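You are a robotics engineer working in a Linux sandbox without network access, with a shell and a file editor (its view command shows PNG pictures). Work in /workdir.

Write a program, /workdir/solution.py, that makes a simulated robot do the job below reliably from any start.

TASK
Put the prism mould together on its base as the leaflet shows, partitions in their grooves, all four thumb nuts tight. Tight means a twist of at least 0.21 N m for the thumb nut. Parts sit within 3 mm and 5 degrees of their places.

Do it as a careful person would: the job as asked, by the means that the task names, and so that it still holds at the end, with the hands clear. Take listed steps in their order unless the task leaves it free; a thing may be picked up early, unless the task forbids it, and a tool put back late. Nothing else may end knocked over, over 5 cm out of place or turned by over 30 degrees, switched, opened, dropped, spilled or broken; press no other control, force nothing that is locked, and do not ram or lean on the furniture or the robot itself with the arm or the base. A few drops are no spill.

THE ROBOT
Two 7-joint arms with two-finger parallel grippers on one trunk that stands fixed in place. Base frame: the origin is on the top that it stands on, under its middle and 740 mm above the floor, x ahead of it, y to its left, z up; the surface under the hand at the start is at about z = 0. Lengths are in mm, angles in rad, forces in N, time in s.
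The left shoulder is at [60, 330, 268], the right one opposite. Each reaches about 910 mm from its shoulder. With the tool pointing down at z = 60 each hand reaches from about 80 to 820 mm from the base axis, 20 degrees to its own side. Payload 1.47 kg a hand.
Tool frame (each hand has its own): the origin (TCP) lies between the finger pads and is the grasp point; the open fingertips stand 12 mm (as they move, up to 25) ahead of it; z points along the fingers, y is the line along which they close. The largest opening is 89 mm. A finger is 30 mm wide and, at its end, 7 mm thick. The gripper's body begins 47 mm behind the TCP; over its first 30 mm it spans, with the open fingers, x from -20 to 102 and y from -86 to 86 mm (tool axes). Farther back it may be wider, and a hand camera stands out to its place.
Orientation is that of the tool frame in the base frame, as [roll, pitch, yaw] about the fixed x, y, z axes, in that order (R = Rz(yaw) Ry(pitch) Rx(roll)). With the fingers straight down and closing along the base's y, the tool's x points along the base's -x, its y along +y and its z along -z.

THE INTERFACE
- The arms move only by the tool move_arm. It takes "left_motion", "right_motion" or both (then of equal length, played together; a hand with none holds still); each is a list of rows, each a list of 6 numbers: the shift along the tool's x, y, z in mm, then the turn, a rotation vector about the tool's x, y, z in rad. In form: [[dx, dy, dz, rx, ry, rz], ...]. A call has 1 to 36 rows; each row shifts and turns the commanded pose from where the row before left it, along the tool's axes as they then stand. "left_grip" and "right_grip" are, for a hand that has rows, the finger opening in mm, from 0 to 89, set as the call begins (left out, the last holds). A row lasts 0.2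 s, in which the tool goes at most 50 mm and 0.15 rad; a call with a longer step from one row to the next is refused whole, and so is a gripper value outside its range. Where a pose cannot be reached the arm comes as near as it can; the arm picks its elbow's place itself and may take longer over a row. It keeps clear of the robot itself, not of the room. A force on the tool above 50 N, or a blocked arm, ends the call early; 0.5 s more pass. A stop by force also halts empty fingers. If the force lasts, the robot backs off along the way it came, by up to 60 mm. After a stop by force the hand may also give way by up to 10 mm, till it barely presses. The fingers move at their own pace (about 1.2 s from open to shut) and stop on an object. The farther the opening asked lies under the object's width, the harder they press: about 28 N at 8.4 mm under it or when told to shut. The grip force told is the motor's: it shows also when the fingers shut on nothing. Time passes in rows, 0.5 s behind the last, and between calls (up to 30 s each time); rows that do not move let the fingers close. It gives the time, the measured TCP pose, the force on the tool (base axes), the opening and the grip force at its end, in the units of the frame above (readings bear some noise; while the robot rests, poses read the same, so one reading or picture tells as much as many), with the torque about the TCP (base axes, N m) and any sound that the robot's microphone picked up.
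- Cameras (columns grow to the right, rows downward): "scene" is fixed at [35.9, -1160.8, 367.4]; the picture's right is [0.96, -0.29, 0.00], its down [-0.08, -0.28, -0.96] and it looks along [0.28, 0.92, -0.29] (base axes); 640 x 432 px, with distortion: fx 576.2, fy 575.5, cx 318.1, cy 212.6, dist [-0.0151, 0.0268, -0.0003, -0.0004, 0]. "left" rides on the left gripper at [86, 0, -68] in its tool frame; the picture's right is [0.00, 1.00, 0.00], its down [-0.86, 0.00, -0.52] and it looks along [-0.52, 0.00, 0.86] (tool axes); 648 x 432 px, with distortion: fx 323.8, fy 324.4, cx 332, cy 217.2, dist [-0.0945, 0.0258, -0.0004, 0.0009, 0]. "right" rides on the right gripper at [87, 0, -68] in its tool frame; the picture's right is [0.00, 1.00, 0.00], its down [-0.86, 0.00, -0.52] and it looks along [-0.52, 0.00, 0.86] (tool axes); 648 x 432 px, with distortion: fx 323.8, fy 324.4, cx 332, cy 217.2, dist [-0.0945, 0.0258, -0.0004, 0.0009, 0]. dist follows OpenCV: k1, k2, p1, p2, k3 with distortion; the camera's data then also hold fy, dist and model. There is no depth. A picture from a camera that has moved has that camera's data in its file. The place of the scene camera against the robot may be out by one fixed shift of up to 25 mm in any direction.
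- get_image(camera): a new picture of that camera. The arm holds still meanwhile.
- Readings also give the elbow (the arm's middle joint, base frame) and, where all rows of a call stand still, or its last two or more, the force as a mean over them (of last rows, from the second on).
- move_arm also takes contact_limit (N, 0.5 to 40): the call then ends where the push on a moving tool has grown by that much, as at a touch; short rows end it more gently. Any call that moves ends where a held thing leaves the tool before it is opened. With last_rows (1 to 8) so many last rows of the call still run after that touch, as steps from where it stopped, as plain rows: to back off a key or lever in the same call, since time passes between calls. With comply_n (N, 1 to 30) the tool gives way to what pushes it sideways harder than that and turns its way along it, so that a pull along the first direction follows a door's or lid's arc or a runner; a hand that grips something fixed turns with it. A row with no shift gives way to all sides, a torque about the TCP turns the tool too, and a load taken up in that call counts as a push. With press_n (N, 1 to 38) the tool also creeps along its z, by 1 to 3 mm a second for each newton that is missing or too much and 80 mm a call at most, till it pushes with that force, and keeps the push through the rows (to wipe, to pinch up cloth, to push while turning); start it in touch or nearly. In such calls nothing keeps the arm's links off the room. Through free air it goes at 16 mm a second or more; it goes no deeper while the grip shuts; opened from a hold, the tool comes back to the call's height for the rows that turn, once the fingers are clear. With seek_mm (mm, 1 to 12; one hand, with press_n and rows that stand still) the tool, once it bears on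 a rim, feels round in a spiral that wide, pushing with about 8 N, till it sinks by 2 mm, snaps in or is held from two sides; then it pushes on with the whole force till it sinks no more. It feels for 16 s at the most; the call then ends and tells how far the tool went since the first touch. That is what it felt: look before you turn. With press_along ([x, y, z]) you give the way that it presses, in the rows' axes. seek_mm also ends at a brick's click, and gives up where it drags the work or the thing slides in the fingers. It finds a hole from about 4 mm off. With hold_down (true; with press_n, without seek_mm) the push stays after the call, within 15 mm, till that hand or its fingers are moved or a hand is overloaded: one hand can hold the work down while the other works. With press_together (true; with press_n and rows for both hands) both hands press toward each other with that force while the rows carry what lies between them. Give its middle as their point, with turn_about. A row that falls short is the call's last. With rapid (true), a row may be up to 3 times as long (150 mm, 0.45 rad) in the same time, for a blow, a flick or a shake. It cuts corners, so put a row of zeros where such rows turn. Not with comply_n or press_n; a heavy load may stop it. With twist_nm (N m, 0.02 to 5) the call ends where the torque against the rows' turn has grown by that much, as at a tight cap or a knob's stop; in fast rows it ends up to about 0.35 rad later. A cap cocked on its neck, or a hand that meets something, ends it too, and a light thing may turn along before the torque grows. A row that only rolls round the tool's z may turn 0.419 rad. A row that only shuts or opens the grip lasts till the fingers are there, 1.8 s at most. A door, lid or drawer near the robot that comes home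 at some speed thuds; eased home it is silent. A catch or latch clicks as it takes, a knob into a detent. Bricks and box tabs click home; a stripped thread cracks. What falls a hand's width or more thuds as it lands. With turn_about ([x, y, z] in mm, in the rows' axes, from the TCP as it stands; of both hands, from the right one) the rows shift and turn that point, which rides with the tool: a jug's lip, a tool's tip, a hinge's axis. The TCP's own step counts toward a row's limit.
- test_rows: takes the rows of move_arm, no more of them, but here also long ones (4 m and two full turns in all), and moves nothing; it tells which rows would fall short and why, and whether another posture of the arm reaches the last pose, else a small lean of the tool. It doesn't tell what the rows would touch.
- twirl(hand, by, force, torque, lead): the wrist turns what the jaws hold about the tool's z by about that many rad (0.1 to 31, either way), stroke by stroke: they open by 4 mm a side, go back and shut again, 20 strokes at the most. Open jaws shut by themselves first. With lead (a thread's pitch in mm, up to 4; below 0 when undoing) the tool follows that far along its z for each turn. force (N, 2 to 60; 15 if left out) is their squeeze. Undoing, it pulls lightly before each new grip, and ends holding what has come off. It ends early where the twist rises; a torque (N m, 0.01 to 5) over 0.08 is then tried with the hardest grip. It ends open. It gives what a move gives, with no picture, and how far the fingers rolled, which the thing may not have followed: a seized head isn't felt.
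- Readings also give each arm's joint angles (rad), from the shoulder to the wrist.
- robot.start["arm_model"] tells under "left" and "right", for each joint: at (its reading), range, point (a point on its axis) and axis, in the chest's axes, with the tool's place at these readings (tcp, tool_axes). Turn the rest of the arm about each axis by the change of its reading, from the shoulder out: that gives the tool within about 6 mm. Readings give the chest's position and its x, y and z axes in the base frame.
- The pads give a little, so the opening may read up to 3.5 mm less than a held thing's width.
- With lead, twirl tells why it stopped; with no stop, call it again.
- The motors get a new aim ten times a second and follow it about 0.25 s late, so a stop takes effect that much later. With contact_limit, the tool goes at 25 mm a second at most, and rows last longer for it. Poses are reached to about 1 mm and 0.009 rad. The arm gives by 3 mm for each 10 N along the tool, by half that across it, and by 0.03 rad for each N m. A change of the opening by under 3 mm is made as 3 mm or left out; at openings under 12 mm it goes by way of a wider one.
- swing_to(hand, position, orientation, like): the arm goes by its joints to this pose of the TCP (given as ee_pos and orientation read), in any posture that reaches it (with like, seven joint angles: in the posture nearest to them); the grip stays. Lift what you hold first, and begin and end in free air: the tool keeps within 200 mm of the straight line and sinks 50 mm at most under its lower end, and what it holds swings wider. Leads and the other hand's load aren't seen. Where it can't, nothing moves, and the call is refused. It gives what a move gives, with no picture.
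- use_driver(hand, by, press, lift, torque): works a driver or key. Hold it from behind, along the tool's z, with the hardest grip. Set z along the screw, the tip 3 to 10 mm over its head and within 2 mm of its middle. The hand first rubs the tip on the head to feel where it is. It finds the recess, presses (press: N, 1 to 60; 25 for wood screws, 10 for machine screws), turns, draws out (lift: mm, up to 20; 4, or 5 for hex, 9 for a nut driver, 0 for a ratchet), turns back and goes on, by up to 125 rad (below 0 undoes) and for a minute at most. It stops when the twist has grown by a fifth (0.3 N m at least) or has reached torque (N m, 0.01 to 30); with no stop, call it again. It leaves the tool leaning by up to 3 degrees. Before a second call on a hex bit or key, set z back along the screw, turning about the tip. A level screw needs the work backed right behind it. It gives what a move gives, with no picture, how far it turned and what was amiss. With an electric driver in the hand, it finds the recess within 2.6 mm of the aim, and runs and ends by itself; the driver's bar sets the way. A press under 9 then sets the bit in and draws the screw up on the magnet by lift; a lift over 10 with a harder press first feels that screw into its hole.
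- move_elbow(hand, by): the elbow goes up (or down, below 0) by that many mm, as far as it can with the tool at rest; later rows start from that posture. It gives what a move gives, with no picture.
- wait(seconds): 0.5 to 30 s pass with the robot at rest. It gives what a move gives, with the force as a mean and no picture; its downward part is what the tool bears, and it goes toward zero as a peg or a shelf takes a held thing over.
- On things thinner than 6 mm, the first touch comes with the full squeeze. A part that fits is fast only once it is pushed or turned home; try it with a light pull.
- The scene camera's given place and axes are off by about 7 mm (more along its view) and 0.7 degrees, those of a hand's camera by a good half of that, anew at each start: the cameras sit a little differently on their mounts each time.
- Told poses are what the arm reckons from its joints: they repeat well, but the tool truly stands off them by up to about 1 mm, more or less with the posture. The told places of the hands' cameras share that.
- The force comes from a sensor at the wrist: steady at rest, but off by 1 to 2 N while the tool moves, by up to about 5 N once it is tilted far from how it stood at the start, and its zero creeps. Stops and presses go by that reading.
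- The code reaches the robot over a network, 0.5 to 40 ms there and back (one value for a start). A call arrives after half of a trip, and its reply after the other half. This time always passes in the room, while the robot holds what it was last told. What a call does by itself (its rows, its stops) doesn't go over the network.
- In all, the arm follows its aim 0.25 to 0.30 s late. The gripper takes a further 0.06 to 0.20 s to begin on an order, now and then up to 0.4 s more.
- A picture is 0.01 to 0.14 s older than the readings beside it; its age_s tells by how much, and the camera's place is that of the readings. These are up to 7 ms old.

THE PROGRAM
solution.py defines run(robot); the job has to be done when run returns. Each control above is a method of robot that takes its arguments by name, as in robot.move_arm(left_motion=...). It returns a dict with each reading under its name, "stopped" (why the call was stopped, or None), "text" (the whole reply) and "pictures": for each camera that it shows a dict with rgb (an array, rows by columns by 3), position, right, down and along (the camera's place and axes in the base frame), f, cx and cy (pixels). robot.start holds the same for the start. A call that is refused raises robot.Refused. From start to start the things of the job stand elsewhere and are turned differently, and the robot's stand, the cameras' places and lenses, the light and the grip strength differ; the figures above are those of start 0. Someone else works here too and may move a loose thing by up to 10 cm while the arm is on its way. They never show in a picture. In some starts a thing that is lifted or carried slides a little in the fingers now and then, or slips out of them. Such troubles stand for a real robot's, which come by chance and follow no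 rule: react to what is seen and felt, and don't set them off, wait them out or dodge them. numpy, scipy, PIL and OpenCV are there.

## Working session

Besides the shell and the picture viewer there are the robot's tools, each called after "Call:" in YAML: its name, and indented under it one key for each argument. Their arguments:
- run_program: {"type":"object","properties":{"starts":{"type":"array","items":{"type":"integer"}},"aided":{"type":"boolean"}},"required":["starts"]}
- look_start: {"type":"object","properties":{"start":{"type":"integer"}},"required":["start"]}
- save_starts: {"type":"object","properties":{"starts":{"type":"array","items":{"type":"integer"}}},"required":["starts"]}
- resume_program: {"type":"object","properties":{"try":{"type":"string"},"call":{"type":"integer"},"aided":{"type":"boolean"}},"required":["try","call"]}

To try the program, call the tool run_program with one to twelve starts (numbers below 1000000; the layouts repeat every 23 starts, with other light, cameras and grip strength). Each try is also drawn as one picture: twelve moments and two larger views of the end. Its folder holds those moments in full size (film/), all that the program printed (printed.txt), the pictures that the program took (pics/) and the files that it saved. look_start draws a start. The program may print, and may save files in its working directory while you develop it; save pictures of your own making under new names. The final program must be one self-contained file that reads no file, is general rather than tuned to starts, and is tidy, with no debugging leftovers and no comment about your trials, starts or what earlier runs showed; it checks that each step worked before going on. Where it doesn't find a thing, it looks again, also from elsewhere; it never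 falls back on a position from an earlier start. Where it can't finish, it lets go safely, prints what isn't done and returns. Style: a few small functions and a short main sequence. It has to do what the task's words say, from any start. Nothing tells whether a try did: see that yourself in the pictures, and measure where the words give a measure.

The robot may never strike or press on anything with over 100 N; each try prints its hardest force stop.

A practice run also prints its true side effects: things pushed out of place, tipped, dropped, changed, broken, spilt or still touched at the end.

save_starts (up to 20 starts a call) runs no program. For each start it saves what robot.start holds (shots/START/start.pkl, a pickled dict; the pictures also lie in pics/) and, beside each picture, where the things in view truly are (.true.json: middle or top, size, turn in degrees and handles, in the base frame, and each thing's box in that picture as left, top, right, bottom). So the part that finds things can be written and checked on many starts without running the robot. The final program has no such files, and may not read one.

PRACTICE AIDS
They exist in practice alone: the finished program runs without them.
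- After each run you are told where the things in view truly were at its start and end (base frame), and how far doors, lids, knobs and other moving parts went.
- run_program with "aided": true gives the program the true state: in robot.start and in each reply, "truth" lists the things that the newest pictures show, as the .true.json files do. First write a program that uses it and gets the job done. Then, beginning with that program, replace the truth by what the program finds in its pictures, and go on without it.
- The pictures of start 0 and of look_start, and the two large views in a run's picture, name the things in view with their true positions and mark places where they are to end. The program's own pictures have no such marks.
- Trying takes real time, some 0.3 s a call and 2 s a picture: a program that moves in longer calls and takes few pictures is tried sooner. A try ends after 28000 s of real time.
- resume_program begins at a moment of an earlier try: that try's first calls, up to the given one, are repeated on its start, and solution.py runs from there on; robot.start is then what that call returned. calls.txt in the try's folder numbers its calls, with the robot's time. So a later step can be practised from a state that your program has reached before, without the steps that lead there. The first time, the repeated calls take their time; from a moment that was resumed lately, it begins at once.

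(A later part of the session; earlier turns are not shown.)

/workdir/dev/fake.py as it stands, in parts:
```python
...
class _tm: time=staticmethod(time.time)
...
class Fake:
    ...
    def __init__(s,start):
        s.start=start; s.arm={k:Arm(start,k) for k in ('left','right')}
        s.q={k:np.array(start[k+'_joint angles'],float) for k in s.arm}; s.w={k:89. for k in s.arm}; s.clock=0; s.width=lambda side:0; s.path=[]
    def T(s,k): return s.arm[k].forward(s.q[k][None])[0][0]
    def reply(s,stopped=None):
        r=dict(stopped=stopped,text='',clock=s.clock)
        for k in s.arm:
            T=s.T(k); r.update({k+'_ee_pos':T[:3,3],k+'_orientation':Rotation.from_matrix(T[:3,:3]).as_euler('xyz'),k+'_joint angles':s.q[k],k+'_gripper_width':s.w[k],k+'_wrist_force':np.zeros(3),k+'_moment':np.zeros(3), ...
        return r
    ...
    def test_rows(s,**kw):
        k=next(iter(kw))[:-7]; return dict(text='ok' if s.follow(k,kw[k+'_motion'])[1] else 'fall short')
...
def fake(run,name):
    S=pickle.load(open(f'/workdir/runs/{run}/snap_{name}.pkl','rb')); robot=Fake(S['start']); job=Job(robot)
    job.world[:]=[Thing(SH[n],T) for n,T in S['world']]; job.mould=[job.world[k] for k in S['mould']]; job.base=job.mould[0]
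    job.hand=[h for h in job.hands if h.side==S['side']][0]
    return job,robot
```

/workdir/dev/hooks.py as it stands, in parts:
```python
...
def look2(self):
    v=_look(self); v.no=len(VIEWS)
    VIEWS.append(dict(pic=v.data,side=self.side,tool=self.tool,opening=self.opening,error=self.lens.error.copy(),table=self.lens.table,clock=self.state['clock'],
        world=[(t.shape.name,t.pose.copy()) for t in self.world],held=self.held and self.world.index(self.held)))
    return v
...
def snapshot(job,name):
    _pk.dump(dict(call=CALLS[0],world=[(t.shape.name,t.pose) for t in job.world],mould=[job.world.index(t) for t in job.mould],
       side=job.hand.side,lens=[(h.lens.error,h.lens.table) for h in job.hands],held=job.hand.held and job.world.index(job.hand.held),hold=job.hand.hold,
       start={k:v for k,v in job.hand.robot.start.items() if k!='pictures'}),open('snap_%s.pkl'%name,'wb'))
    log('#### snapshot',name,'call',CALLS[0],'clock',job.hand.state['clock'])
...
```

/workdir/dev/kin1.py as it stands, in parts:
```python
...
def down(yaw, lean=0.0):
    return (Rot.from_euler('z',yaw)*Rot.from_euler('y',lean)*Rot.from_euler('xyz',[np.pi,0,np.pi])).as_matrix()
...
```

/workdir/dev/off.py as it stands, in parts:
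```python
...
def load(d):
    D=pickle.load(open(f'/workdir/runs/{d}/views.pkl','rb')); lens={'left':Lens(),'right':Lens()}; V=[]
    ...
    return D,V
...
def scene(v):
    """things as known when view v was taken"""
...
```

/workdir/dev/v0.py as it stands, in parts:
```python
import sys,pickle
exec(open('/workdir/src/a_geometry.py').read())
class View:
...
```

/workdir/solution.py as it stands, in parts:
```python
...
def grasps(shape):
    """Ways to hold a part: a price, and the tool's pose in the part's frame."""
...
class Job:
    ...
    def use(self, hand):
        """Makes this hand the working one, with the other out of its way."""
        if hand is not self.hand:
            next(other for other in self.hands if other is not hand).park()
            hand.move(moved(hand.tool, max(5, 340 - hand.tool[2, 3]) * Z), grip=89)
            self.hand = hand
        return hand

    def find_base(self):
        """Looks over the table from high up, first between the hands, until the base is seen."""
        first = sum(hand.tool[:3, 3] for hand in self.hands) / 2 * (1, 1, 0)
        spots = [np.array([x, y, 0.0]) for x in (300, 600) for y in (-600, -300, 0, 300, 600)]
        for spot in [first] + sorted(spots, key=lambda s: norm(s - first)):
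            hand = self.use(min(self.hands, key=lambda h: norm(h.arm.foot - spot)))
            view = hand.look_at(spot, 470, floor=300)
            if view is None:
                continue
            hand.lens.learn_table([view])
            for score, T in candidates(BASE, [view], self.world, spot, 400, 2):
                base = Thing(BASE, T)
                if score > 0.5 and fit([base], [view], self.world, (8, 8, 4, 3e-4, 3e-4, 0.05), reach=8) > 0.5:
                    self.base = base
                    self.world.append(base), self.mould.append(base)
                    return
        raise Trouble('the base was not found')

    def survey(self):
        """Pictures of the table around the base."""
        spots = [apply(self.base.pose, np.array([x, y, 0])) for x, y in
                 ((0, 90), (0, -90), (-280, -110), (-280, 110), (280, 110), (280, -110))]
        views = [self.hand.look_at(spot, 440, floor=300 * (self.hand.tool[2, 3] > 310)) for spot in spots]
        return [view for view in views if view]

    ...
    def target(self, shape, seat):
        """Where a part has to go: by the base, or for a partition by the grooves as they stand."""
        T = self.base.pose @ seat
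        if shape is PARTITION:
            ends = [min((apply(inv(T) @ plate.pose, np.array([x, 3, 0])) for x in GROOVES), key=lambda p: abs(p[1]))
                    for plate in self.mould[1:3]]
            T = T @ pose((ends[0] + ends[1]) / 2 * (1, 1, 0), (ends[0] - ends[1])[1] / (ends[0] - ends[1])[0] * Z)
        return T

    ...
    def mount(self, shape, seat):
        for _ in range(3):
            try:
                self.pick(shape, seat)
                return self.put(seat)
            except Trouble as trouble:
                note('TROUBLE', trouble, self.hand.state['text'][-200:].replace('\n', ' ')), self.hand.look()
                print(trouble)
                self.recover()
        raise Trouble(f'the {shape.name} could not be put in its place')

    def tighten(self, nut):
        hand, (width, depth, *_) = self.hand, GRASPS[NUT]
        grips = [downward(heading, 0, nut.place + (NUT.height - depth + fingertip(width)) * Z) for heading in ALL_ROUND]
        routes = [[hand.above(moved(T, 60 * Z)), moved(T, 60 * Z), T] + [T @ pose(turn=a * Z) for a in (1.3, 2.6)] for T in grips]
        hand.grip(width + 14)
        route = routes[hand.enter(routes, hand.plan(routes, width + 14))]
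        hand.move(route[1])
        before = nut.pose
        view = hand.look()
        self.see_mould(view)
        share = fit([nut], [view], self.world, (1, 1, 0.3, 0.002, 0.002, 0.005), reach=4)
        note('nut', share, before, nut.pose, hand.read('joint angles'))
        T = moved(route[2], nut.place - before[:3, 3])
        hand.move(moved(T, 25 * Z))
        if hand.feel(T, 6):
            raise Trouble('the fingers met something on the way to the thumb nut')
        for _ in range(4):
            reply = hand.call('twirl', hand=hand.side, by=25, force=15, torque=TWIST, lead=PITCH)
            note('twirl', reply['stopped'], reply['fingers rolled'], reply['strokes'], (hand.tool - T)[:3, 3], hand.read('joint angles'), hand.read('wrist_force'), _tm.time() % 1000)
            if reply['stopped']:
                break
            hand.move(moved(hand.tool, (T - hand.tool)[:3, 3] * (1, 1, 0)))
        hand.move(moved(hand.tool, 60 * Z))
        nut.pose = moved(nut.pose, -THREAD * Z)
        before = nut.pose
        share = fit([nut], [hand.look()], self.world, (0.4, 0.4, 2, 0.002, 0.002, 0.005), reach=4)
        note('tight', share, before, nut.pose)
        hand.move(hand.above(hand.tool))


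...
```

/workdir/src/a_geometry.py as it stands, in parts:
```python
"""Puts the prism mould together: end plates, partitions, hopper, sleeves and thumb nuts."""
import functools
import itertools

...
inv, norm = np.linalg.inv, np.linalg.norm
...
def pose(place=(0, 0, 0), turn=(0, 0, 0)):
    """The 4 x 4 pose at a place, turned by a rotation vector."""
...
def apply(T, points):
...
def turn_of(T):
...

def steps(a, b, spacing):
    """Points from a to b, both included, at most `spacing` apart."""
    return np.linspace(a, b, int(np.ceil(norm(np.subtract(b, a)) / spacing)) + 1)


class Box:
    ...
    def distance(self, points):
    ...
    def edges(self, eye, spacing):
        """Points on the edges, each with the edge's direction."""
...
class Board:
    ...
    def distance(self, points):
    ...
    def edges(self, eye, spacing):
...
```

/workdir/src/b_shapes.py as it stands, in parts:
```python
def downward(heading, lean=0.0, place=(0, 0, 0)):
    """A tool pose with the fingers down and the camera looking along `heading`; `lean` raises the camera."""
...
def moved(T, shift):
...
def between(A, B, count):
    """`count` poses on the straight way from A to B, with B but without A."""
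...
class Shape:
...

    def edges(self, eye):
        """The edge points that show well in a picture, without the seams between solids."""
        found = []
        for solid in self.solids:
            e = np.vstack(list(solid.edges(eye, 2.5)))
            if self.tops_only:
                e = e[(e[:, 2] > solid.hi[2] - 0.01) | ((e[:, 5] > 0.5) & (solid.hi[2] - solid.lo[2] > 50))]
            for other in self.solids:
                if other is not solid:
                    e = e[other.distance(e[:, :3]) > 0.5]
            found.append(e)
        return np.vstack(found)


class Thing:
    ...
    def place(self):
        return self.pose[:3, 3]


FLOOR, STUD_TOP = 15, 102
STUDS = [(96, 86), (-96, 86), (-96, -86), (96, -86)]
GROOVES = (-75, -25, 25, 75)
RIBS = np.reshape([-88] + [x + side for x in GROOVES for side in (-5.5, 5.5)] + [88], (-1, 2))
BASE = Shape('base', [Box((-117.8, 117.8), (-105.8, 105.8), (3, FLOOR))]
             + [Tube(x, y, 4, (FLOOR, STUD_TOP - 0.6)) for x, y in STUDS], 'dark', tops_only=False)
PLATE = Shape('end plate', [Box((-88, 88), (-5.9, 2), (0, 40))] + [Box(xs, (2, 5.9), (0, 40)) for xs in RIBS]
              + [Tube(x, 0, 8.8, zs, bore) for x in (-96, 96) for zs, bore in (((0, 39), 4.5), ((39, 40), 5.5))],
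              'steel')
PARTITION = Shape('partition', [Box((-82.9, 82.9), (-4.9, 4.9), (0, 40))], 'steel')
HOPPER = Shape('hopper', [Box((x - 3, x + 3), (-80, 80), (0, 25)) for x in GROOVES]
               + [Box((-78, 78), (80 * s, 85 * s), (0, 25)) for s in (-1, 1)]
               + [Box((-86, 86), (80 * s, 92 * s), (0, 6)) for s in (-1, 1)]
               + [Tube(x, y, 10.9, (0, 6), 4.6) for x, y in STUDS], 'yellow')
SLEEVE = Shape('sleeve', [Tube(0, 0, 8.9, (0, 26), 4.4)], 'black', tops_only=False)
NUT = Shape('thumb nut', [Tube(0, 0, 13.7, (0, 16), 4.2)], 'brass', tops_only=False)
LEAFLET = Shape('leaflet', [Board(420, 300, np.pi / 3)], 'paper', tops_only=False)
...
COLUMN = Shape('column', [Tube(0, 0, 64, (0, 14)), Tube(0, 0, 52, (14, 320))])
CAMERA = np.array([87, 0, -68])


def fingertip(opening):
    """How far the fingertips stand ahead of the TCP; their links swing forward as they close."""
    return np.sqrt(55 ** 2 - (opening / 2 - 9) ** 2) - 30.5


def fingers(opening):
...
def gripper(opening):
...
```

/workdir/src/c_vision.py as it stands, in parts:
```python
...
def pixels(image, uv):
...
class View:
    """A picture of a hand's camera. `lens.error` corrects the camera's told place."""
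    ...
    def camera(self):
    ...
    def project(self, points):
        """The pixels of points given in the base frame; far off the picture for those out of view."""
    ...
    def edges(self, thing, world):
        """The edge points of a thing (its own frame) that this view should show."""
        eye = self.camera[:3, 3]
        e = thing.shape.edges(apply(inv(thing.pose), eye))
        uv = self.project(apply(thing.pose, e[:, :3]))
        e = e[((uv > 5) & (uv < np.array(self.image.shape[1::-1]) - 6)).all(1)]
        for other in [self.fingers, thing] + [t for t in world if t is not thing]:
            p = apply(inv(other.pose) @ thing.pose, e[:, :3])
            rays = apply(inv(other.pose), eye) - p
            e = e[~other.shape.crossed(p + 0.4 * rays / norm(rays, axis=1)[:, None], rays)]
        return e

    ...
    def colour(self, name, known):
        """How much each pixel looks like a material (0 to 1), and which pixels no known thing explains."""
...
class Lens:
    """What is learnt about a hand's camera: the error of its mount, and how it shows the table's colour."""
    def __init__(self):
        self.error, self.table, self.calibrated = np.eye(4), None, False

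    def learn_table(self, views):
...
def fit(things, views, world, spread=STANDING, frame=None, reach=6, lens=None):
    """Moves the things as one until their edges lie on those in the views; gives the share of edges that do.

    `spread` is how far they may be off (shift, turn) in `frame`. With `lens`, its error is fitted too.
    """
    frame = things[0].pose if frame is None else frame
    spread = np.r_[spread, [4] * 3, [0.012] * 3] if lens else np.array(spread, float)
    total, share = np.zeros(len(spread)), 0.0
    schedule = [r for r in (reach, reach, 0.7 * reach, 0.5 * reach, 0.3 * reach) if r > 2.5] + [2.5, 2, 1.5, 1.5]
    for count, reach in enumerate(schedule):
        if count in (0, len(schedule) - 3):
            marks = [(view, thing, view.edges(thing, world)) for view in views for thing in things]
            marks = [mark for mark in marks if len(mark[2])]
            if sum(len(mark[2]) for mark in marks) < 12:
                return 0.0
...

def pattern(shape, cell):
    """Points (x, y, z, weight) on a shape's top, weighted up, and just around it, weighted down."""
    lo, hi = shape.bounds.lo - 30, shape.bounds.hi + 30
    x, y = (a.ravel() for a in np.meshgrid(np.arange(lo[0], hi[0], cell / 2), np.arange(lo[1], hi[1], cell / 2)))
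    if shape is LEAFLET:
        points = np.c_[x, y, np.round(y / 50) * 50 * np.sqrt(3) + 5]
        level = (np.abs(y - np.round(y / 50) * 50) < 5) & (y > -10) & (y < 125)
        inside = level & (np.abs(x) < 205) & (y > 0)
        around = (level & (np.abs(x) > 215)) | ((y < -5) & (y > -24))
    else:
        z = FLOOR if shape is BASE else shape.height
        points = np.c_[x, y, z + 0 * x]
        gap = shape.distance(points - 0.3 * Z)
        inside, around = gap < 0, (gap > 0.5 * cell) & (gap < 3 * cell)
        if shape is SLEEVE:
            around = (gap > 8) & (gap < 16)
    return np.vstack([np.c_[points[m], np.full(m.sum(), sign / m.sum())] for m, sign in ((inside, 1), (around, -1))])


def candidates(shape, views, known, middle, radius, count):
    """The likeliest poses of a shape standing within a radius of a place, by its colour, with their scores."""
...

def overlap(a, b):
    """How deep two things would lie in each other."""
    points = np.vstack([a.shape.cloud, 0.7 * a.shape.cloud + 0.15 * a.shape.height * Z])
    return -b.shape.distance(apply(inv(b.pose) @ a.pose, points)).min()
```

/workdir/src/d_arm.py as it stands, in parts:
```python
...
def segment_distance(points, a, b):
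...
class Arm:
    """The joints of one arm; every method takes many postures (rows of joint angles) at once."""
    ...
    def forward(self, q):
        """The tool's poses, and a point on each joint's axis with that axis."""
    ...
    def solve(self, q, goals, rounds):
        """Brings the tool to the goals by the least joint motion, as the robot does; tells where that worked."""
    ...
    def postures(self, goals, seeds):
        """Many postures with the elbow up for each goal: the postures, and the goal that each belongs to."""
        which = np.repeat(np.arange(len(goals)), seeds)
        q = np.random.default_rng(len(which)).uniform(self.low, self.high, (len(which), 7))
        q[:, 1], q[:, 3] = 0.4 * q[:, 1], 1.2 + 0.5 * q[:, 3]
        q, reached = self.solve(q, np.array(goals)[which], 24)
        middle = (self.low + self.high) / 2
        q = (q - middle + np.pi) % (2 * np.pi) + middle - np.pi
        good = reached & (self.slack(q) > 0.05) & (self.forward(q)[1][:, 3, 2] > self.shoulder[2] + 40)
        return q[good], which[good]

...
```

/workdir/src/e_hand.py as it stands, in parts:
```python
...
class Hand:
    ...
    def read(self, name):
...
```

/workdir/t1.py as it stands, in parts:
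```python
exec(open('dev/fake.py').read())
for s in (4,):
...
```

View /workdir/v/a.png

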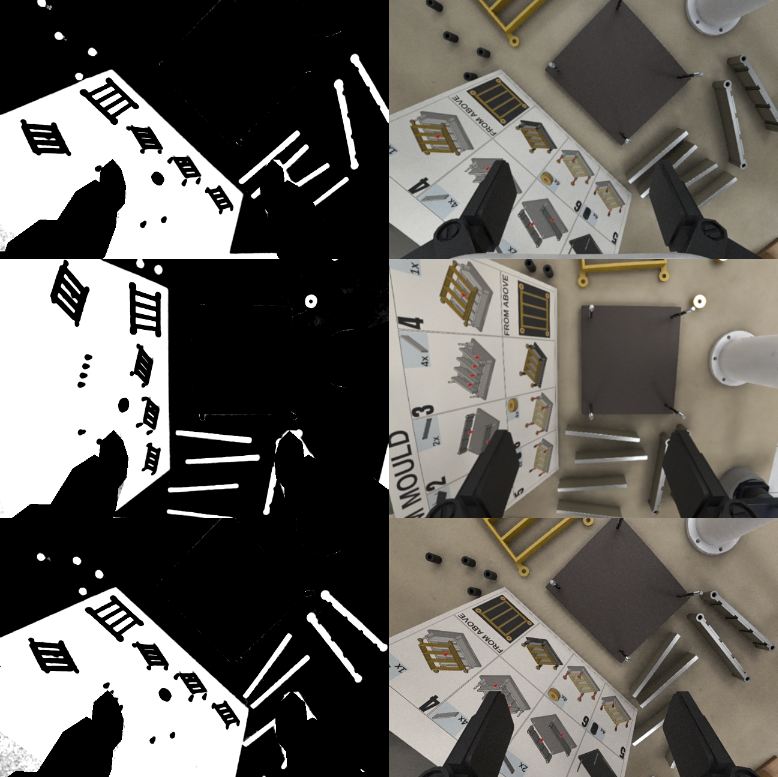

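```bash
cd /workdir && cat > t2.py <<'E'
exec(open('dev/off.py').read())
for s in (1,2,4,6,7,9,14,17):
    D,V=load(f'023_start{s}')
    for k in (7,11):
        W,_=scene(V[k]); W=W[:4]; views=V[1:7]; e=V[k].rec['error']
        print(s,k,'base',W[3].place,'err',e[:3,3],turn_of(e)*1000,end=' ')
        if s==1:
          for sc,T in candidates(LEAFLET,views,W,W[3].place,450,1):
            t=Thing(LEAFLET,moved(T,W[3].place[2]*Z)); reach = max(3.0, 1500 / norm(views[0].camera[:3, 3] - t.place)) * 3
            sh=fit([t],views,W,reach=reach); print(sc,reach,sh,t.place,[overlap(t,o) for o in W],end='')
        print()
E
python3 t2.py
```

```text
1 7 base [ 310.39 -369.41  -12.81] err [4.51 2.   0.06] [-3.39  6.62  0.08] 0.6949981451034546 9.0 0.1928858 [ 448.24 -328.95  -12.86] [np.float64(-568.3485414684255), np.float64(-312.78081743836594), np.float64(-450.41279866369104), np.float64(2.031250642910229)]
1 11 base [ 309.16 -369.6    -1.24] err [  5.05   2.81 -11.2 ] [-4.63  6.8  -0.33] 0.7588225603103638 9.0 0.94534606 [ 481.71 -349.27   -0.64] [np.float64(-566.7489698031991), np.float64(-357.8492480780644), np.float64(-437.1771387940641), np.float64(-66.70299374153721)]
2 7 base [ 309.99 -319.75   -0.69] err [ 0.01  0.22 -0.49] [ 3.68 -1.48 -2.72] 
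2 11 base [ 309.81 -319.83   -1.89] err [ 0.31 -1.48  0.91] [ 1.1  -1.64 -2.  ] 
4 7 base [ 311.46 -369.58    5.61] err [-0.19  1.37 -0.26] [-1.73 10.55 -4.38] 
4 11 base [ 310.38 -369.95   -0.6 ] err [ 0.27 -1.71  5.93] [-3.86 10.36 -4.27] 
6 7 base [ 310.27 -368.73   -1.58] err [3.13 1.26 1.4 ] [-5.33 -8.24 -7.5 ] 
6 11 base [ 309.82 -369.12   -0.99] err [3.51 0.22 0.69] [-6.7  -9.   -7.16] 
7 7 base [ 310.25 -369.3     6.67] err [7.03 2.83 1.12] [ -2.74   2.56 -10.89] 
7 11 base [ 310.07 -369.73   -1.62] err [ 6.65 -0.25  9.28] [ -4.83   2.78 -10.05] 
9 7 base [ 310.05 -319.8    -3.32] err [0.04 3.67 0.37] [ -3.94  -3.96 -11.11] 
9 11 base [ 309.88 -319.78   -1.6 ] err [-0.89  4.06 -1.57] [ -3.64  -2.46 -10.93] 
14 7 base [ 309.82 -270.36    0.66] err [ 2.43 -1.76 -1.72] [-0.55 -0.18 -1.26] 
14 11 base [ 309.91 -270.12   -1.05] err [ 2.23 -1.32 -0.01] [ 0.71  0.27 -1.33] 
17 7 base [ 310.1  -369.14   -4.24] err [1.58 1.38 0.71] [ 2.28 -7.7  -5.04] 
17 11 base [ 309.72 -369.5    -1.43] err [ 1.56  1.37 -2.08] [ 2.13 -7.79 -4.75] 
```

```bash
cd /workdir && mkdir -p old && cp -r src old/src_023 && python3 - <<'E'
def sub(p,pairs):
    s=open(p).read()
    for a,b in pairs:
        assert s.count(a)==1,(p,a,s.count(a))
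        s=s.replace(a,b)
    open(p,'w').write(s)
sub('src/a_geometry.py',[("import functools\n","import collections\nimport functools\n"),
("def steps(a, b, spacing):",'''def wrapped(angle):
    return (angle + np.pi) % (2 * np.pi) - np.pi


def steps(a, b, spacing):''')])
sub('src/b_shapes.py',[
("    def edges(self, eye):\n","    def edges(self, eye, upright):\n"),
("            if self.tops_only:\n","            if self.tops_only and upright:\n"),
("        return self.pose[:3, 3]\n","""        return self.pose[:3, 3]

    @property
    def upright(self):
        return self.pose[2, 2] > 0.8
"""),
("CAMERA = np.array([87, 0, -68])\n","""CAMERA = np.array([87, 0, -68])

# How a part rests on a level surface when it has fallen over.
LYING = {PLATE: [pose((0, 20 * s, 8.8), s * np.pi / 2 * X) for s in (1, -1)],
         PARTITION: [pose((0, 20, 4.9), np.pi / 2 * X)],
         SLEEVE: [pose((13, 0, 8.9), -np.pi / 2 * Y)],
         NUT: [pose((8, 0, 13.7), -np.pi / 2 * Y)]}
""")])
s=open('src/c_vision.py').read()
s=s.replace("e = thing.shape.edges(apply(inv(thing.pose), eye))","e = thing.shape.edges(apply(inv(thing.pose), eye), thing.upright)")
s=s.replace("self.error, self.table, self.calibrated = np.eye(4), None, False","self.error, self.table = np.eye(4), None")
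s=s.replace("    frame = things[0].pose if frame is None else frame\n","    if frame is None:\n        frame = things[0].pose if things[0].upright else pose(things[0].place)\n")
s=s[:s.index("def pattern(")]+'''def pattern(shape, stance, cell):
    """Points (x, y, z, weight) on a shape's top, weighted up, and just around it, weighted down."""
    lo, hi = apply(stance, shape.cloud).min(0) - 33, apply(stance, shape.cloud).max(0) + 33
    x, y = (a.ravel() for a in np.meshgrid(np.arange(lo[0], hi[0], cell / 2), np.arange(lo[1], hi[1], cell / 2)))
    if shape is LEAFLET:
        points = np.c_[x, y, np.round(y / 50) * 50 * np.sqrt(3) + 5]
        level = (np.abs(y - np.round(y / 50) * 50) < 5) & (y > -10) & (y < 125)
        inside = level & (np.abs(x) < 205) & (y > 0)
        around = (level & (np.abs(x) > 215)) | ((y < -5) & (y > -24))
    else:
        z = 1.55 * stance[2, 3] or (FLOOR if shape is BASE else shape.height)
        points = np.c_[x, y, z + 0 * x]
        gap = shape.distance(apply(inv(stance), points - 0.3 * Z))
        inside, around = gap < 0, (gap > 0.5 * cell) & (gap < 3 * cell)
        if shape is SLEEVE:
            around = (gap > 8) & (gap < 16)
    return np.vstack([np.c_[points[m], np.full(m.sum(), sign / m.sum())] for m, sign in ((inside, 1), (around, -1))])


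def candidates(shape, stance, views, known, middle, radius, count):
    """The likeliest poses of a shape that rests within a radius of a place, by its colour, with their scores."""
    cell = {BASE: 4, LEAFLET: 8}.get(shape, 2)
    template = pattern(shape, stance, cell)
    half = int(norm(template[:, :2], axis=1).max() / cell) + 2
    axis = np.arange(-radius // cell - half, radius // cell + half + 1) * cell
    grid = np.stack(np.meshgrid(middle[0] + axis, middle[1] + axis, middle[2:]), -1)[:, :, 0]
    colours = [np.dstack(view.colour(shape.colour, known)) for view in views]
    maps = {}
    for z in np.unique(template[:, 2]):
        seen = sum(pixels(colour, view.project(grid + z * Z)) for view, colour in zip(views, colours))
        maps[z] = seen[..., 0] / np.maximum(seen[..., 1], 1)
    yaws = np.arange(0, (1 + (shape is LEAFLET)) * np.pi, 1.7 / half)
    best, best_yaw = np.full(grid.shape[:2], -1.0), np.zeros(grid.shape[:2])
    for yaw in yaws[:1] if shape in (SLEEVE, NUT) and not stance[2, 3] else yaws:
        score = 0
        for z, image in maps.items():
            level = template[template[:, 2] == z]
            kernel = np.zeros((2 * half + 1,) * 2, np.float32)
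            index = np.round(apply(pose(turn=yaw * Z), level[:, :3])[:, 1::-1] / cell).astype(int) + half
            np.add.at(kernel, tuple(index.T), level[:, 3])
            score = score + cv2.filter2D(image, -1, kernel, borderType=cv2.BORDER_CONSTANT)
        best_yaw[score > best], best = yaw, np.maximum(best, score)
    best[norm((grid - middle)[..., :2], axis=-1) > radius] = -1
    found = []
    while len(found) < count and best.max() > 0.25:
        peak = np.unravel_index(best.argmax(), best.shape)
        found.append((best[peak], pose(grid[peak], best_yaw[peak] * Z) @ stance))
        best[shape.bounds.distance(apply(inv(found[-1][1]), grid)) < 7] = -1
    return found


def detect(shape, views, world, middle, radius, count):
    """Up to `count` things of a shape that stand or lie near a place and that the known things don't explain."""
    found = []
    for stance in [pose()] + LYING.get(shape, []):
        for _, T in candidates(shape, stance, views, world, middle, radius, count + 6):
            for yaw in (0, np.pi)[:1 + (shape is PLATE and not stance[2, 3])]:
                thing = Thing(shape, T @ pose(turn=yaw * Z))
                reach = max(3.0, 1500 / norm(views[0].camera[:3, 3] - thing.place)) * (1 + 2 * (shape is LEAFLET))
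                found.append((fit([thing], views, world, reach=reach), thing))
    things = []
    for share, thing in sorted(found, key=lambda f: -f[0]):
        if share > 0.6 and len(things) < count and all(overlap(thing, other) < 2 for other in world + things):
            things.append(thing)
    return things


'''+s[s.index("def overlap("):]
open('src/c_vision.py','w').write(s)
sub('src/d_arm.py',[("        q = (q - middle + np.pi) % (2 * np.pi) + middle - np.pi\n","        q = wrapped(q - middle) + middle\n")])
E
cat > src/e_hand.py <<'E'


# ---------------------------------------------------------------- moving a hand

class Trouble(Exception):
    """A step didn't work."""


STILL = [0.0] * 6
TRAVEL_HEIGHT = 210


def cheapest(options):
    return sorted(options, key=lambda option: option[0])


def back(T, distance):
    """A tool pose drawn back along the fingers."""
    return T @ pose(-distance * Z)


class Hand:
    """One arm with its gripper and camera. `world` lists the things known, `state` holds the newest readings."""

    def __init__(self, robot, side, state, world):
        self.robot, self.side, self.state, self.world = robot, side, state, world
        self.arm, self.lens = Arm(robot.start, side), Lens()
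        self.held, self.hold, self.way_to_rest = None, None, []

    def read(self, name):
        return np.array(self.state[f'{self.side}_{name}'], float)

    @property
    def tool(self):
        return pose(self.read('ee_pos'), Rotation.from_euler('xyz', self.read('orientation')).as_rotvec())

    @property
    def opening(self):
        return float(self.read('gripper_width'))

    def call(self, control, **arguments):
        reply = getattr(self.robot, control)(**arguments)
        self.state.update(reply)
        if self.held:
            self.held.pose = self.tool @ self.hold
            if 'left the tool' in (reply['stopped'] or '') or self.opening < 5:
                lost, self.held = self.held, None
                raise Trouble(f'the {lost.shape.name} slipped out of the fingers')
        return reply

    def play(self, rows, grip=None, **options):
        if grip is not None:
            options[f'{self.side}_grip'] = float(grip)
        return self.call('move_arm', **{f'{self.side}_motion': np.array(rows, float).tolist()}, **options)

    def rows(self, goals, step=35, turn=0.13):
        rows, here = [], self.tool
        for goal in goals:
            count = int(max(norm((goal - here)[:3, 3]) / step, norm(turn_of(inv(here) @ goal)) / turn)) + 1
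            for there in between(here, goal, count):
                rows.append(np.r_[(inv(here) @ there)[:3, 3], turn_of(inv(here) @ there)])
                here = there
        return rows

    def move(self, *goals, grip=None):
        """Goes straight through the goals, in free air."""
        rows = self.rows(goals) + [STILL]
        for first in range(0, len(rows), 36):
            reply = self.play(rows[first:first + 36], grip)
            if reply['stopped']:
                break
        if reply['stopped'] or norm((self.tool - goals[-1])[:3, 3]) > 6:
            raise Trouble(f"the {self.side} hand didn't get there ({reply['stopped']})")

    def settle(self, goal):
        """Goes to a pose exactly. The arm ignores very small changes, so each correction is made by a detour."""
        for _ in range(5):
            self.move(moved(goal, 3 * Z) @ pose(turn=0.04 * Z), goal)
            off = inv(goal) @ self.tool
            if norm(off[:2, 3]) < 0.55 and abs(turn_of(off)[2]) < 0.0035:
                return

    def feel(self, goal, limit):
        """Goes slowly toward the goal; tells whether a touch ended the way."""
        return bool(self.play(self.rows([goal], 5)[:36], contact_limit=limit)['stopped'])

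    def lower(self, height, limit):
        """Feels straight down to a height."""
        return self.feel(moved(self.tool, (height - self.tool[2, 3]) * Z), limit)

    def wiggle(self, radius):
        """Goes once round a small level circle and back to its middle."""
        angles = np.linspace(0, 2.5 * np.pi, 16)
        ring = [moved(self.tool, radius * np.array([np.cos(a), np.sin(a), 0])) for a in angles]
        self.play(self.rows(ring + [self.tool]) + [STILL])

    def bears(self):
        """The weight that the wrist carries."""
        return -self.read('wrist_force')[2]

    def grip(self, opening):
        self.play([STILL], np.clip(opening, 0, 89))

    def reach_round(self, thing, T):
        """Brings the open fingers to a pose round a thing."""
        self.move(back(T, 32))
        if self.feel(T, 6) and norm((self.tool - T)[:3, 3]) > 3:
            raise Trouble(f'the fingers met something on the way to the {thing.shape.name}')

    def clasp(self, thing, grasp):
        self.reach_round(thing, thing.pose @ grasp.pose)
        self.grip(0)
        note('gripped', self.opening, self.read('grip_force'), self.read('wrist_force'), self.tool, thing.pose @ grasp.pose)
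        if abs(self.opening - grasp.width + 1) > 3:
            raise Trouble(f'the fingers missed the {thing.shape.name}')
        self.held, self.hold = thing, inv(grasp.pose)
        self.hold[(0, 2), 3] += (inv(self.tool) @ thing.pose @ grasp.pose)[(0, 2), 3]

    def let_go(self, margin):
        self.held = None
        self.grip(self.opening + margin)

    def set_down(self):
        """Takes the held part to where it can rest on the table, and leaves it there."""
        way = self.way_to_rest
        nearest = np.argmin([norm((T - self.tool)[:3, 3]) + 100 * norm(turn_of(inv(T) @ self.tool)) for T in way[:-1]])
        self.move(*way[nearest:-1], moved(way[-1], 20 * Z))
        self.lower(way[-1][2, 3] - 6, 6)
        self.let_go(14)
        self.move(back(self.tool, 40), moved(back(self.tool, 40), 40 * Z))

    def look(self):
        picture = self.robot.get_image(camera=self.side)['pictures'][self.side]
        return View(picture, self.lens, Thing(fingers(self.opening), self.tool))

    def room(self, poses, opening, load=None, without=None):
        """The least gap that the gripper, and a load (shape, pose in the hand), leave to the table and things."""
        cloud, least = np.vstack([apply(t.pose, t.shape.cloud) for t in self.world if t is not without]), 60.0
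        bodies = [(gripper(round(opening)), np.eye(4))] + ([load] if load else [])
        for T, (shape, hold) in itertools.product(poses, bodies):
            near = apply(inv(T @ hold), cloud)
            near = near[shape.bounds.distance(near) < least]
            least = min(least, shape.distance(near).min(initial=60), 6 * apply(T @ hold, shape.cloud)[:, 2].min() + 9)
        return least

    def clearance(self, q, opening, load=None):
        corners = list(itertools.product(*np.c_[load[0].bounds.lo, load[0].bounds.hi])) if load else []
        tall = [apply(t.pose, t.shape.cloud) for t in self.world if t.shape is LEAFLET]
        return self.arm.clearance(q, opening, apply(load[1], np.array(corners)) if load else [],
                                  np.vstack(tall) if tall else [])

    def plan(self, routes, opening, load=None, seeds=40):
        """Postures from which the arm can follow routes (equally long lists of poses): (cost, route's number, posture)."""
        if not routes:
            return []
        q, which = self.arm.postures([route[-1] for route in routes], seeds)
        dense = np.array([[route[-1]] + [T for a, b in zip(route[::-1], route[-2::-1]) for T in between(a, b, 3)]
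                          for route in routes])
        gap, slack = np.full(len(q), 40.0), np.full(len(q), 0.45)
        for goals in dense.transpose(1, 0, 2, 3):
            if len(q):
                q, reached = self.arm.solve(q, goals[which], 4)
                gap, slack = np.minimum(gap, self.clearance(q, opening, load)), np.minimum(slack, self.arm.slack(q))
                good = reached & (gap > 2) & (slack > 0.07)
                q, which, gap, slack = q[good], which[good], gap[good], slack[good]
        if not len(q):
            return []
        way = np.abs(q - self.read('joint angles')) @ (0.3, 0.2, 0.2, 0.1, 0.4, 0.3, 0.1)
        low_elbow = np.maximum(0, 500 - self.arm.forward(q)[1][:, 3, 2])
        return cheapest(zip(25 / (gap + 5) + 0.25 / slack + way + low_elbow / 80, which, q))

    def clear_swing(self, a, b, floor):
        """Whether the joints can go evenly from one posture to another, with the tool near the straight line."""
        q = steps(a, b + 1e-9, 0.12)
        T = self.arm.forward(q)[0]
        place = T[:, :3, 3]
        return (place[:, 2].min() > max(floor, min(place[0, 2], place[-1, 2]) - 42)
                and segment_distance(place, place[0], place[-1]).max() < 170
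                and T[:, 2, 2].max() < 0
                and self.clearance(q, self.opening)[1:].min() > 0
                and self.room(T[1:-1], self.opening) > 18)

    def swing(self, goal, floor=0):
        """Takes the empty hand to a posture: directly, or by way of postures higher up. Tells whether it got there."""
        nodes, blocked = np.array([self.read('joint angles'), goal]), set()
        clear, here = set(), 0
        for _ in range(400):
            length = np.abs(nodes[:, None] - nodes).max(2) + 0.3 * norm(nodes[:, None] - nodes, axis=2) + 0.5
            for leg in blocked:
                length[leg] = length[leg[::-1]] = 0
            after = shortest_path(length, indices=1, return_predecessors=True)[1]
            way = [here]
            while after[way[-1]] >= 0:
                way.append(after[way[-1]])
            if way[-1] != 1:
                if len(nodes) > 2:
                    return False
                nodes = np.vstack([nodes, self.waypoints(nodes)])
                continue
            for leg in zip(way, way[1:]):
                if leg not in clear and not self.clear_swing(*nodes[list(leg)], floor):
                    blocked.add(leg)
                    break
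                clear.add(leg)
            else:
                if not self.swing_directly(nodes[way[1]]):
                    blocked.add((here, way[1]))
                elif way[1] == 1:
                    return True
                else:
                    here = way[1]
        return False

    def waypoints(self, ends):
        """Free postures high above the way between two postures."""
        rng = np.random.default_rng(0)
        q = ends[0] + rng.uniform(-0.15, 1.15, (300, 1)) * (ends[1] - ends[0]) + rng.normal(0, 0.3, (300, 7))
        goals = self.arm.forward(q)[0]
        goals[:, 2, 3] = np.maximum(goals[:, 2, 3], rng.uniform(260, 420, len(q)))
        for T in goals:
            T[:3, :3] = pose(turn=rng.uniform(0, 1) * np.cross(T[:3, 2], -Z))[:3, :3] @ T[:3, :3]
        q, reached = self.arm.solve(q, goals, 8)
        return q[reached & (self.arm.slack(q) > 0.1) & (self.clearance(q, self.opening) > 25)][:50]

    def swing_directly(self, q):
        T = self.arm.forward(q[None])[0][0]
        try:
            reply = self.call('swing_to', hand=self.side, position=T[:3, 3].tolist(), like=q.tolist(),
                              orientation=Rotation.from_matrix(T[:3, :3]).as_euler('xyz').tolist())
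        except self.robot.Refused:
            return False
        if reply['stopped']:
            raise Trouble(f"the {self.side} arm was stopped on its way ({reply['stopped']})")
        return True

    def enter(self, routes, options, floor=0):
        """Swings to the start of the best route that the robot agrees it can follow; gives its number."""
        tried = []
        for _, k, q in options:
            if len(tried) < 6 and all(np.abs(q - old).max() > 0.35 for old in tried):
                tried.append(q)
                if self.swing(q, floor) and (len(routes[k]) == 1 or self.can_follow(routes[k][1:])):
                    return k
        raise Trouble(f'the {self.side} arm finds no way there')

    def can_follow(self, goals):
        rows = np.array(self.rows(goals, 150, 0.6)[:36]).tolist()
        text = self.robot.test_rows(**{f'{self.side}_motion': rows})['text']
        note('test', text[:300]) if 'fall short' in text else None
        return 'fall short' not in text

    def above(self, T, height=TRAVEL_HEIGHT):
        """A pose raised to a height at least, and kept away from the arm's own column."""
        out = (T[:3, 3] - self.arm.foot) * (1, 1, 0)
        return moved(T, max(0, height - T[2, 3]) * Z + out * max(0, 235 / norm(out) - 1))

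    def bearing(self, T):
        """The direction and the distance of a pose from the arm's column, and the heading of the fingers."""
        x, y, _ = T[:3, 3] - self.arm.foot
        return np.array([np.arctan2(y, x), np.hypot(x, y), np.arctan2(T[1, 1], T[0, 1])])

    def arc(self, A, B, roll):
        """Poses from A round the arm's column to B, while the wrist rolls by so much."""
        (direction, distance, _), (swing, further, _) = self.bearing(A), self.bearing(B) - self.bearing(A)
        swing = wrapped(swing)
        tilt, poses = turn_of(inv(A) @ pose(turn=-(swing + roll) * Z) @ B), []
        for s in np.linspace(0, 1, 6):
            T = pose(turn=s * (swing + roll) * Z) @ A @ pose(turn=s * tilt)
            T[:3, 3] = apply(pose(self.arm.foot, (direction + s * swing) * Z),
                             np.array([distance + s * further, 0, A[2, 3] + s * (B - A)[2, 3]]))
            poses.append(T)
        return poses

    def look_at(self, spot, distance, headings=None, leans=(0.35, 0.0, -0.3), floor=0):
        """Takes a picture of a spot from the handiest side; None where it is out of reach."""
        ray, routes, price = np.array([-0.39, 0, 0.92]), [], []
        headings = np.arange(0, 6.2, np.pi / 4) if headings is None else headings
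        for lean, heading in itertools.product(leans, headings):
            T = downward(heading, lean)
            T = moved(T, spot - T[:3, :3] @ (CAMERA + distance * ray))
            if self.room([T], 89) > 30:
                routes.append([T]), price.append(5 * abs(lean - leans[0]))
        try:
            self.enter(routes, cheapest((c + price[k], k, q) for c, k, q in self.plan(routes, 89, seeds=30)), floor)
        except Trouble:
            return None
        self.play([STILL])
        return self.look()

    def park(self):
        """Lifts the hand and takes it aside, away from the other arm."""
        aside = self.arm.foot + (190, np.sign(self.arm.foot[1]) * 260, 400)
        if norm(self.tool[:3, 3] - aside) > 20:
            self.move(self.above(self.tool, 340))
            routes = [[downward(heading, 0, aside)] for heading in np.arange(0, 6.2, np.pi / 4)]
            self.enter(routes, self.plan(routes, 89, seeds=30), floor=290)
E
cat > src/f_job.py <<'E'


# ---------------------------------------------------------------- grasps and trips

ALL_ROUND = np.arange(0, 6.2, np.pi / 6)
PITCH, TWIST, THREAD = 1.25, 0.33, 7
CARRY_HEIGHT = STUD_TOP + 14

# For each part: its width between the pads, how deep the fingertips go, and the tool's headings and leans.
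GRASPS = {PLATE: (12, 24, (0, np.pi), (0.25, 0.4)),
          PARTITION: (10, 24, [0], (0.3, 0.45)),
          HOPPER: (56, 19, [np.pi / 2], (0.15, 0.35, -0.1)),
          SLEEVE: (18, 13, [0], (0, 0.25, -0.25, -0.45, 0.5)),
          NUT: (28, 12, [0], (0, 0.2, -0.2, 0.4, -0.4, 0.6))}
TURNS = {PLATE: [0], PARTITION: [0, np.pi], HOPPER: [0, np.pi], SLEEVE: ALL_ROUND, NUT: ALL_ROUND}
SEATS = ([(PLATE, pose((0, 86 * s, FLOOR), (s > 0) * np.pi * Z)) for s in (1, -1)]
         + [(PARTITION, pose((x, 0, FLOOR), np.pi / 2 * Z)) for x in GROOVES]
         + [(HOPPER, pose(55 * Z))]
         + [(shape, pose((x, y, z))) for shape, z in ((SLEEVE, 61), (NUT, 87 + THREAD)) for x, y in STUDS])

Grasp = collections.namedtuple('Grasp', 'width pose')
Trip = collections.namedtuple('Trip', 'thing start grasp end route')


def grasp_at(width, fingertips):
    return Grasp(width, back(fingertips, fingertip(width)))


def top_grasps(shape, aside=0):
    """Ways to hold a part from above, the best first."""
    width, depth, headings, leans = GRASPS[shape]
    return [grasp_at(width, downward(heading, lean, (aside, 0, shape.height - depth + 11 * abs(lean) * (shape is NUT))))
            for lean in leans for heading in headings]


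def fallen_grasps(shape):
    """Ways to hold a lying part: a round one at a slant, a flat one by its edges, beside its middle."""
    if shape in (SLEEVE, NUT):
        return [grasp_at(GRASPS[shape][0], downward(0, lean, (8.9 - shape.bounds.hi[0], 0, 15.5))) for lean in (1.07, 1.22)]
    return [grasp_at(shape.height, pose(20 * Z, roll * X) @ downward(heading) @ pose((20, 0, GRASPS[shape][0] / 2 - 1.5)))
            for roll in (np.pi / 2, -np.pi / 2) for heading in (0, np.pi)]


def alike(shape, T, flips=(0,)):
    """The poses that a part can't be told from."""
    flipped = [T @ pose(shape.height * Z, np.pi * Y) if flip else T for flip in flips]
    return [P @ pose(turn=turn * Z) for P in flipped for turn in TURNS[shape]]


def stations(hand, places, grasp, margin):
    """Of the places (thing, pose of a part), those where the hand can hold it so: (price, thing, pose)."""
    roomy = []
    for thing, P in places:
        T = P @ grasp.pose
        if T[2, 2] < -0.3:
            room = hand.room([T, back(T, 30), moved(T, 50 * Z)], grasp.width + margin, without=thing)
            roomy += [(12 / room, thing, P)] if room > 1.5 else []
    costs = {k: cost for cost, k, _ in hand.plan([[P @ grasp.pose] for *_, P in roomy], grasp.width, seeds=24)[::-1]}
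    return [(price + costs[k] / 2, thing, P) for k, (price, thing, P) in enumerate(roomy) if k in costs]


def route_for(hand, start, grasp, end, roll):
    """The tool's way down to a part, then with it up, over the studs and down to its new pose."""
    A, B = start @ grasp.pose, end @ grasp.pose
    lifted, over = moved(A, 60 * Z), moved(B, max(14, CARRY_HEIGHT - end[2, 3]) * Z)
    arc = hand.arc(hand.above(lifted, A[2, 3] + CARRY_HEIGHT - start[2, 3]), hand.above(over, 0), roll)
    return [hand.above(moved(back(A, 65), 20 * Z)), back(A, 65), A, lifted, *arc, over, B]


def trips(hand, things, grasp, ends):
    """Ways to take one of the things to one of the poses with a grasp, the handiest first: (price, trip)."""
    shape, found = things[0].shape, []
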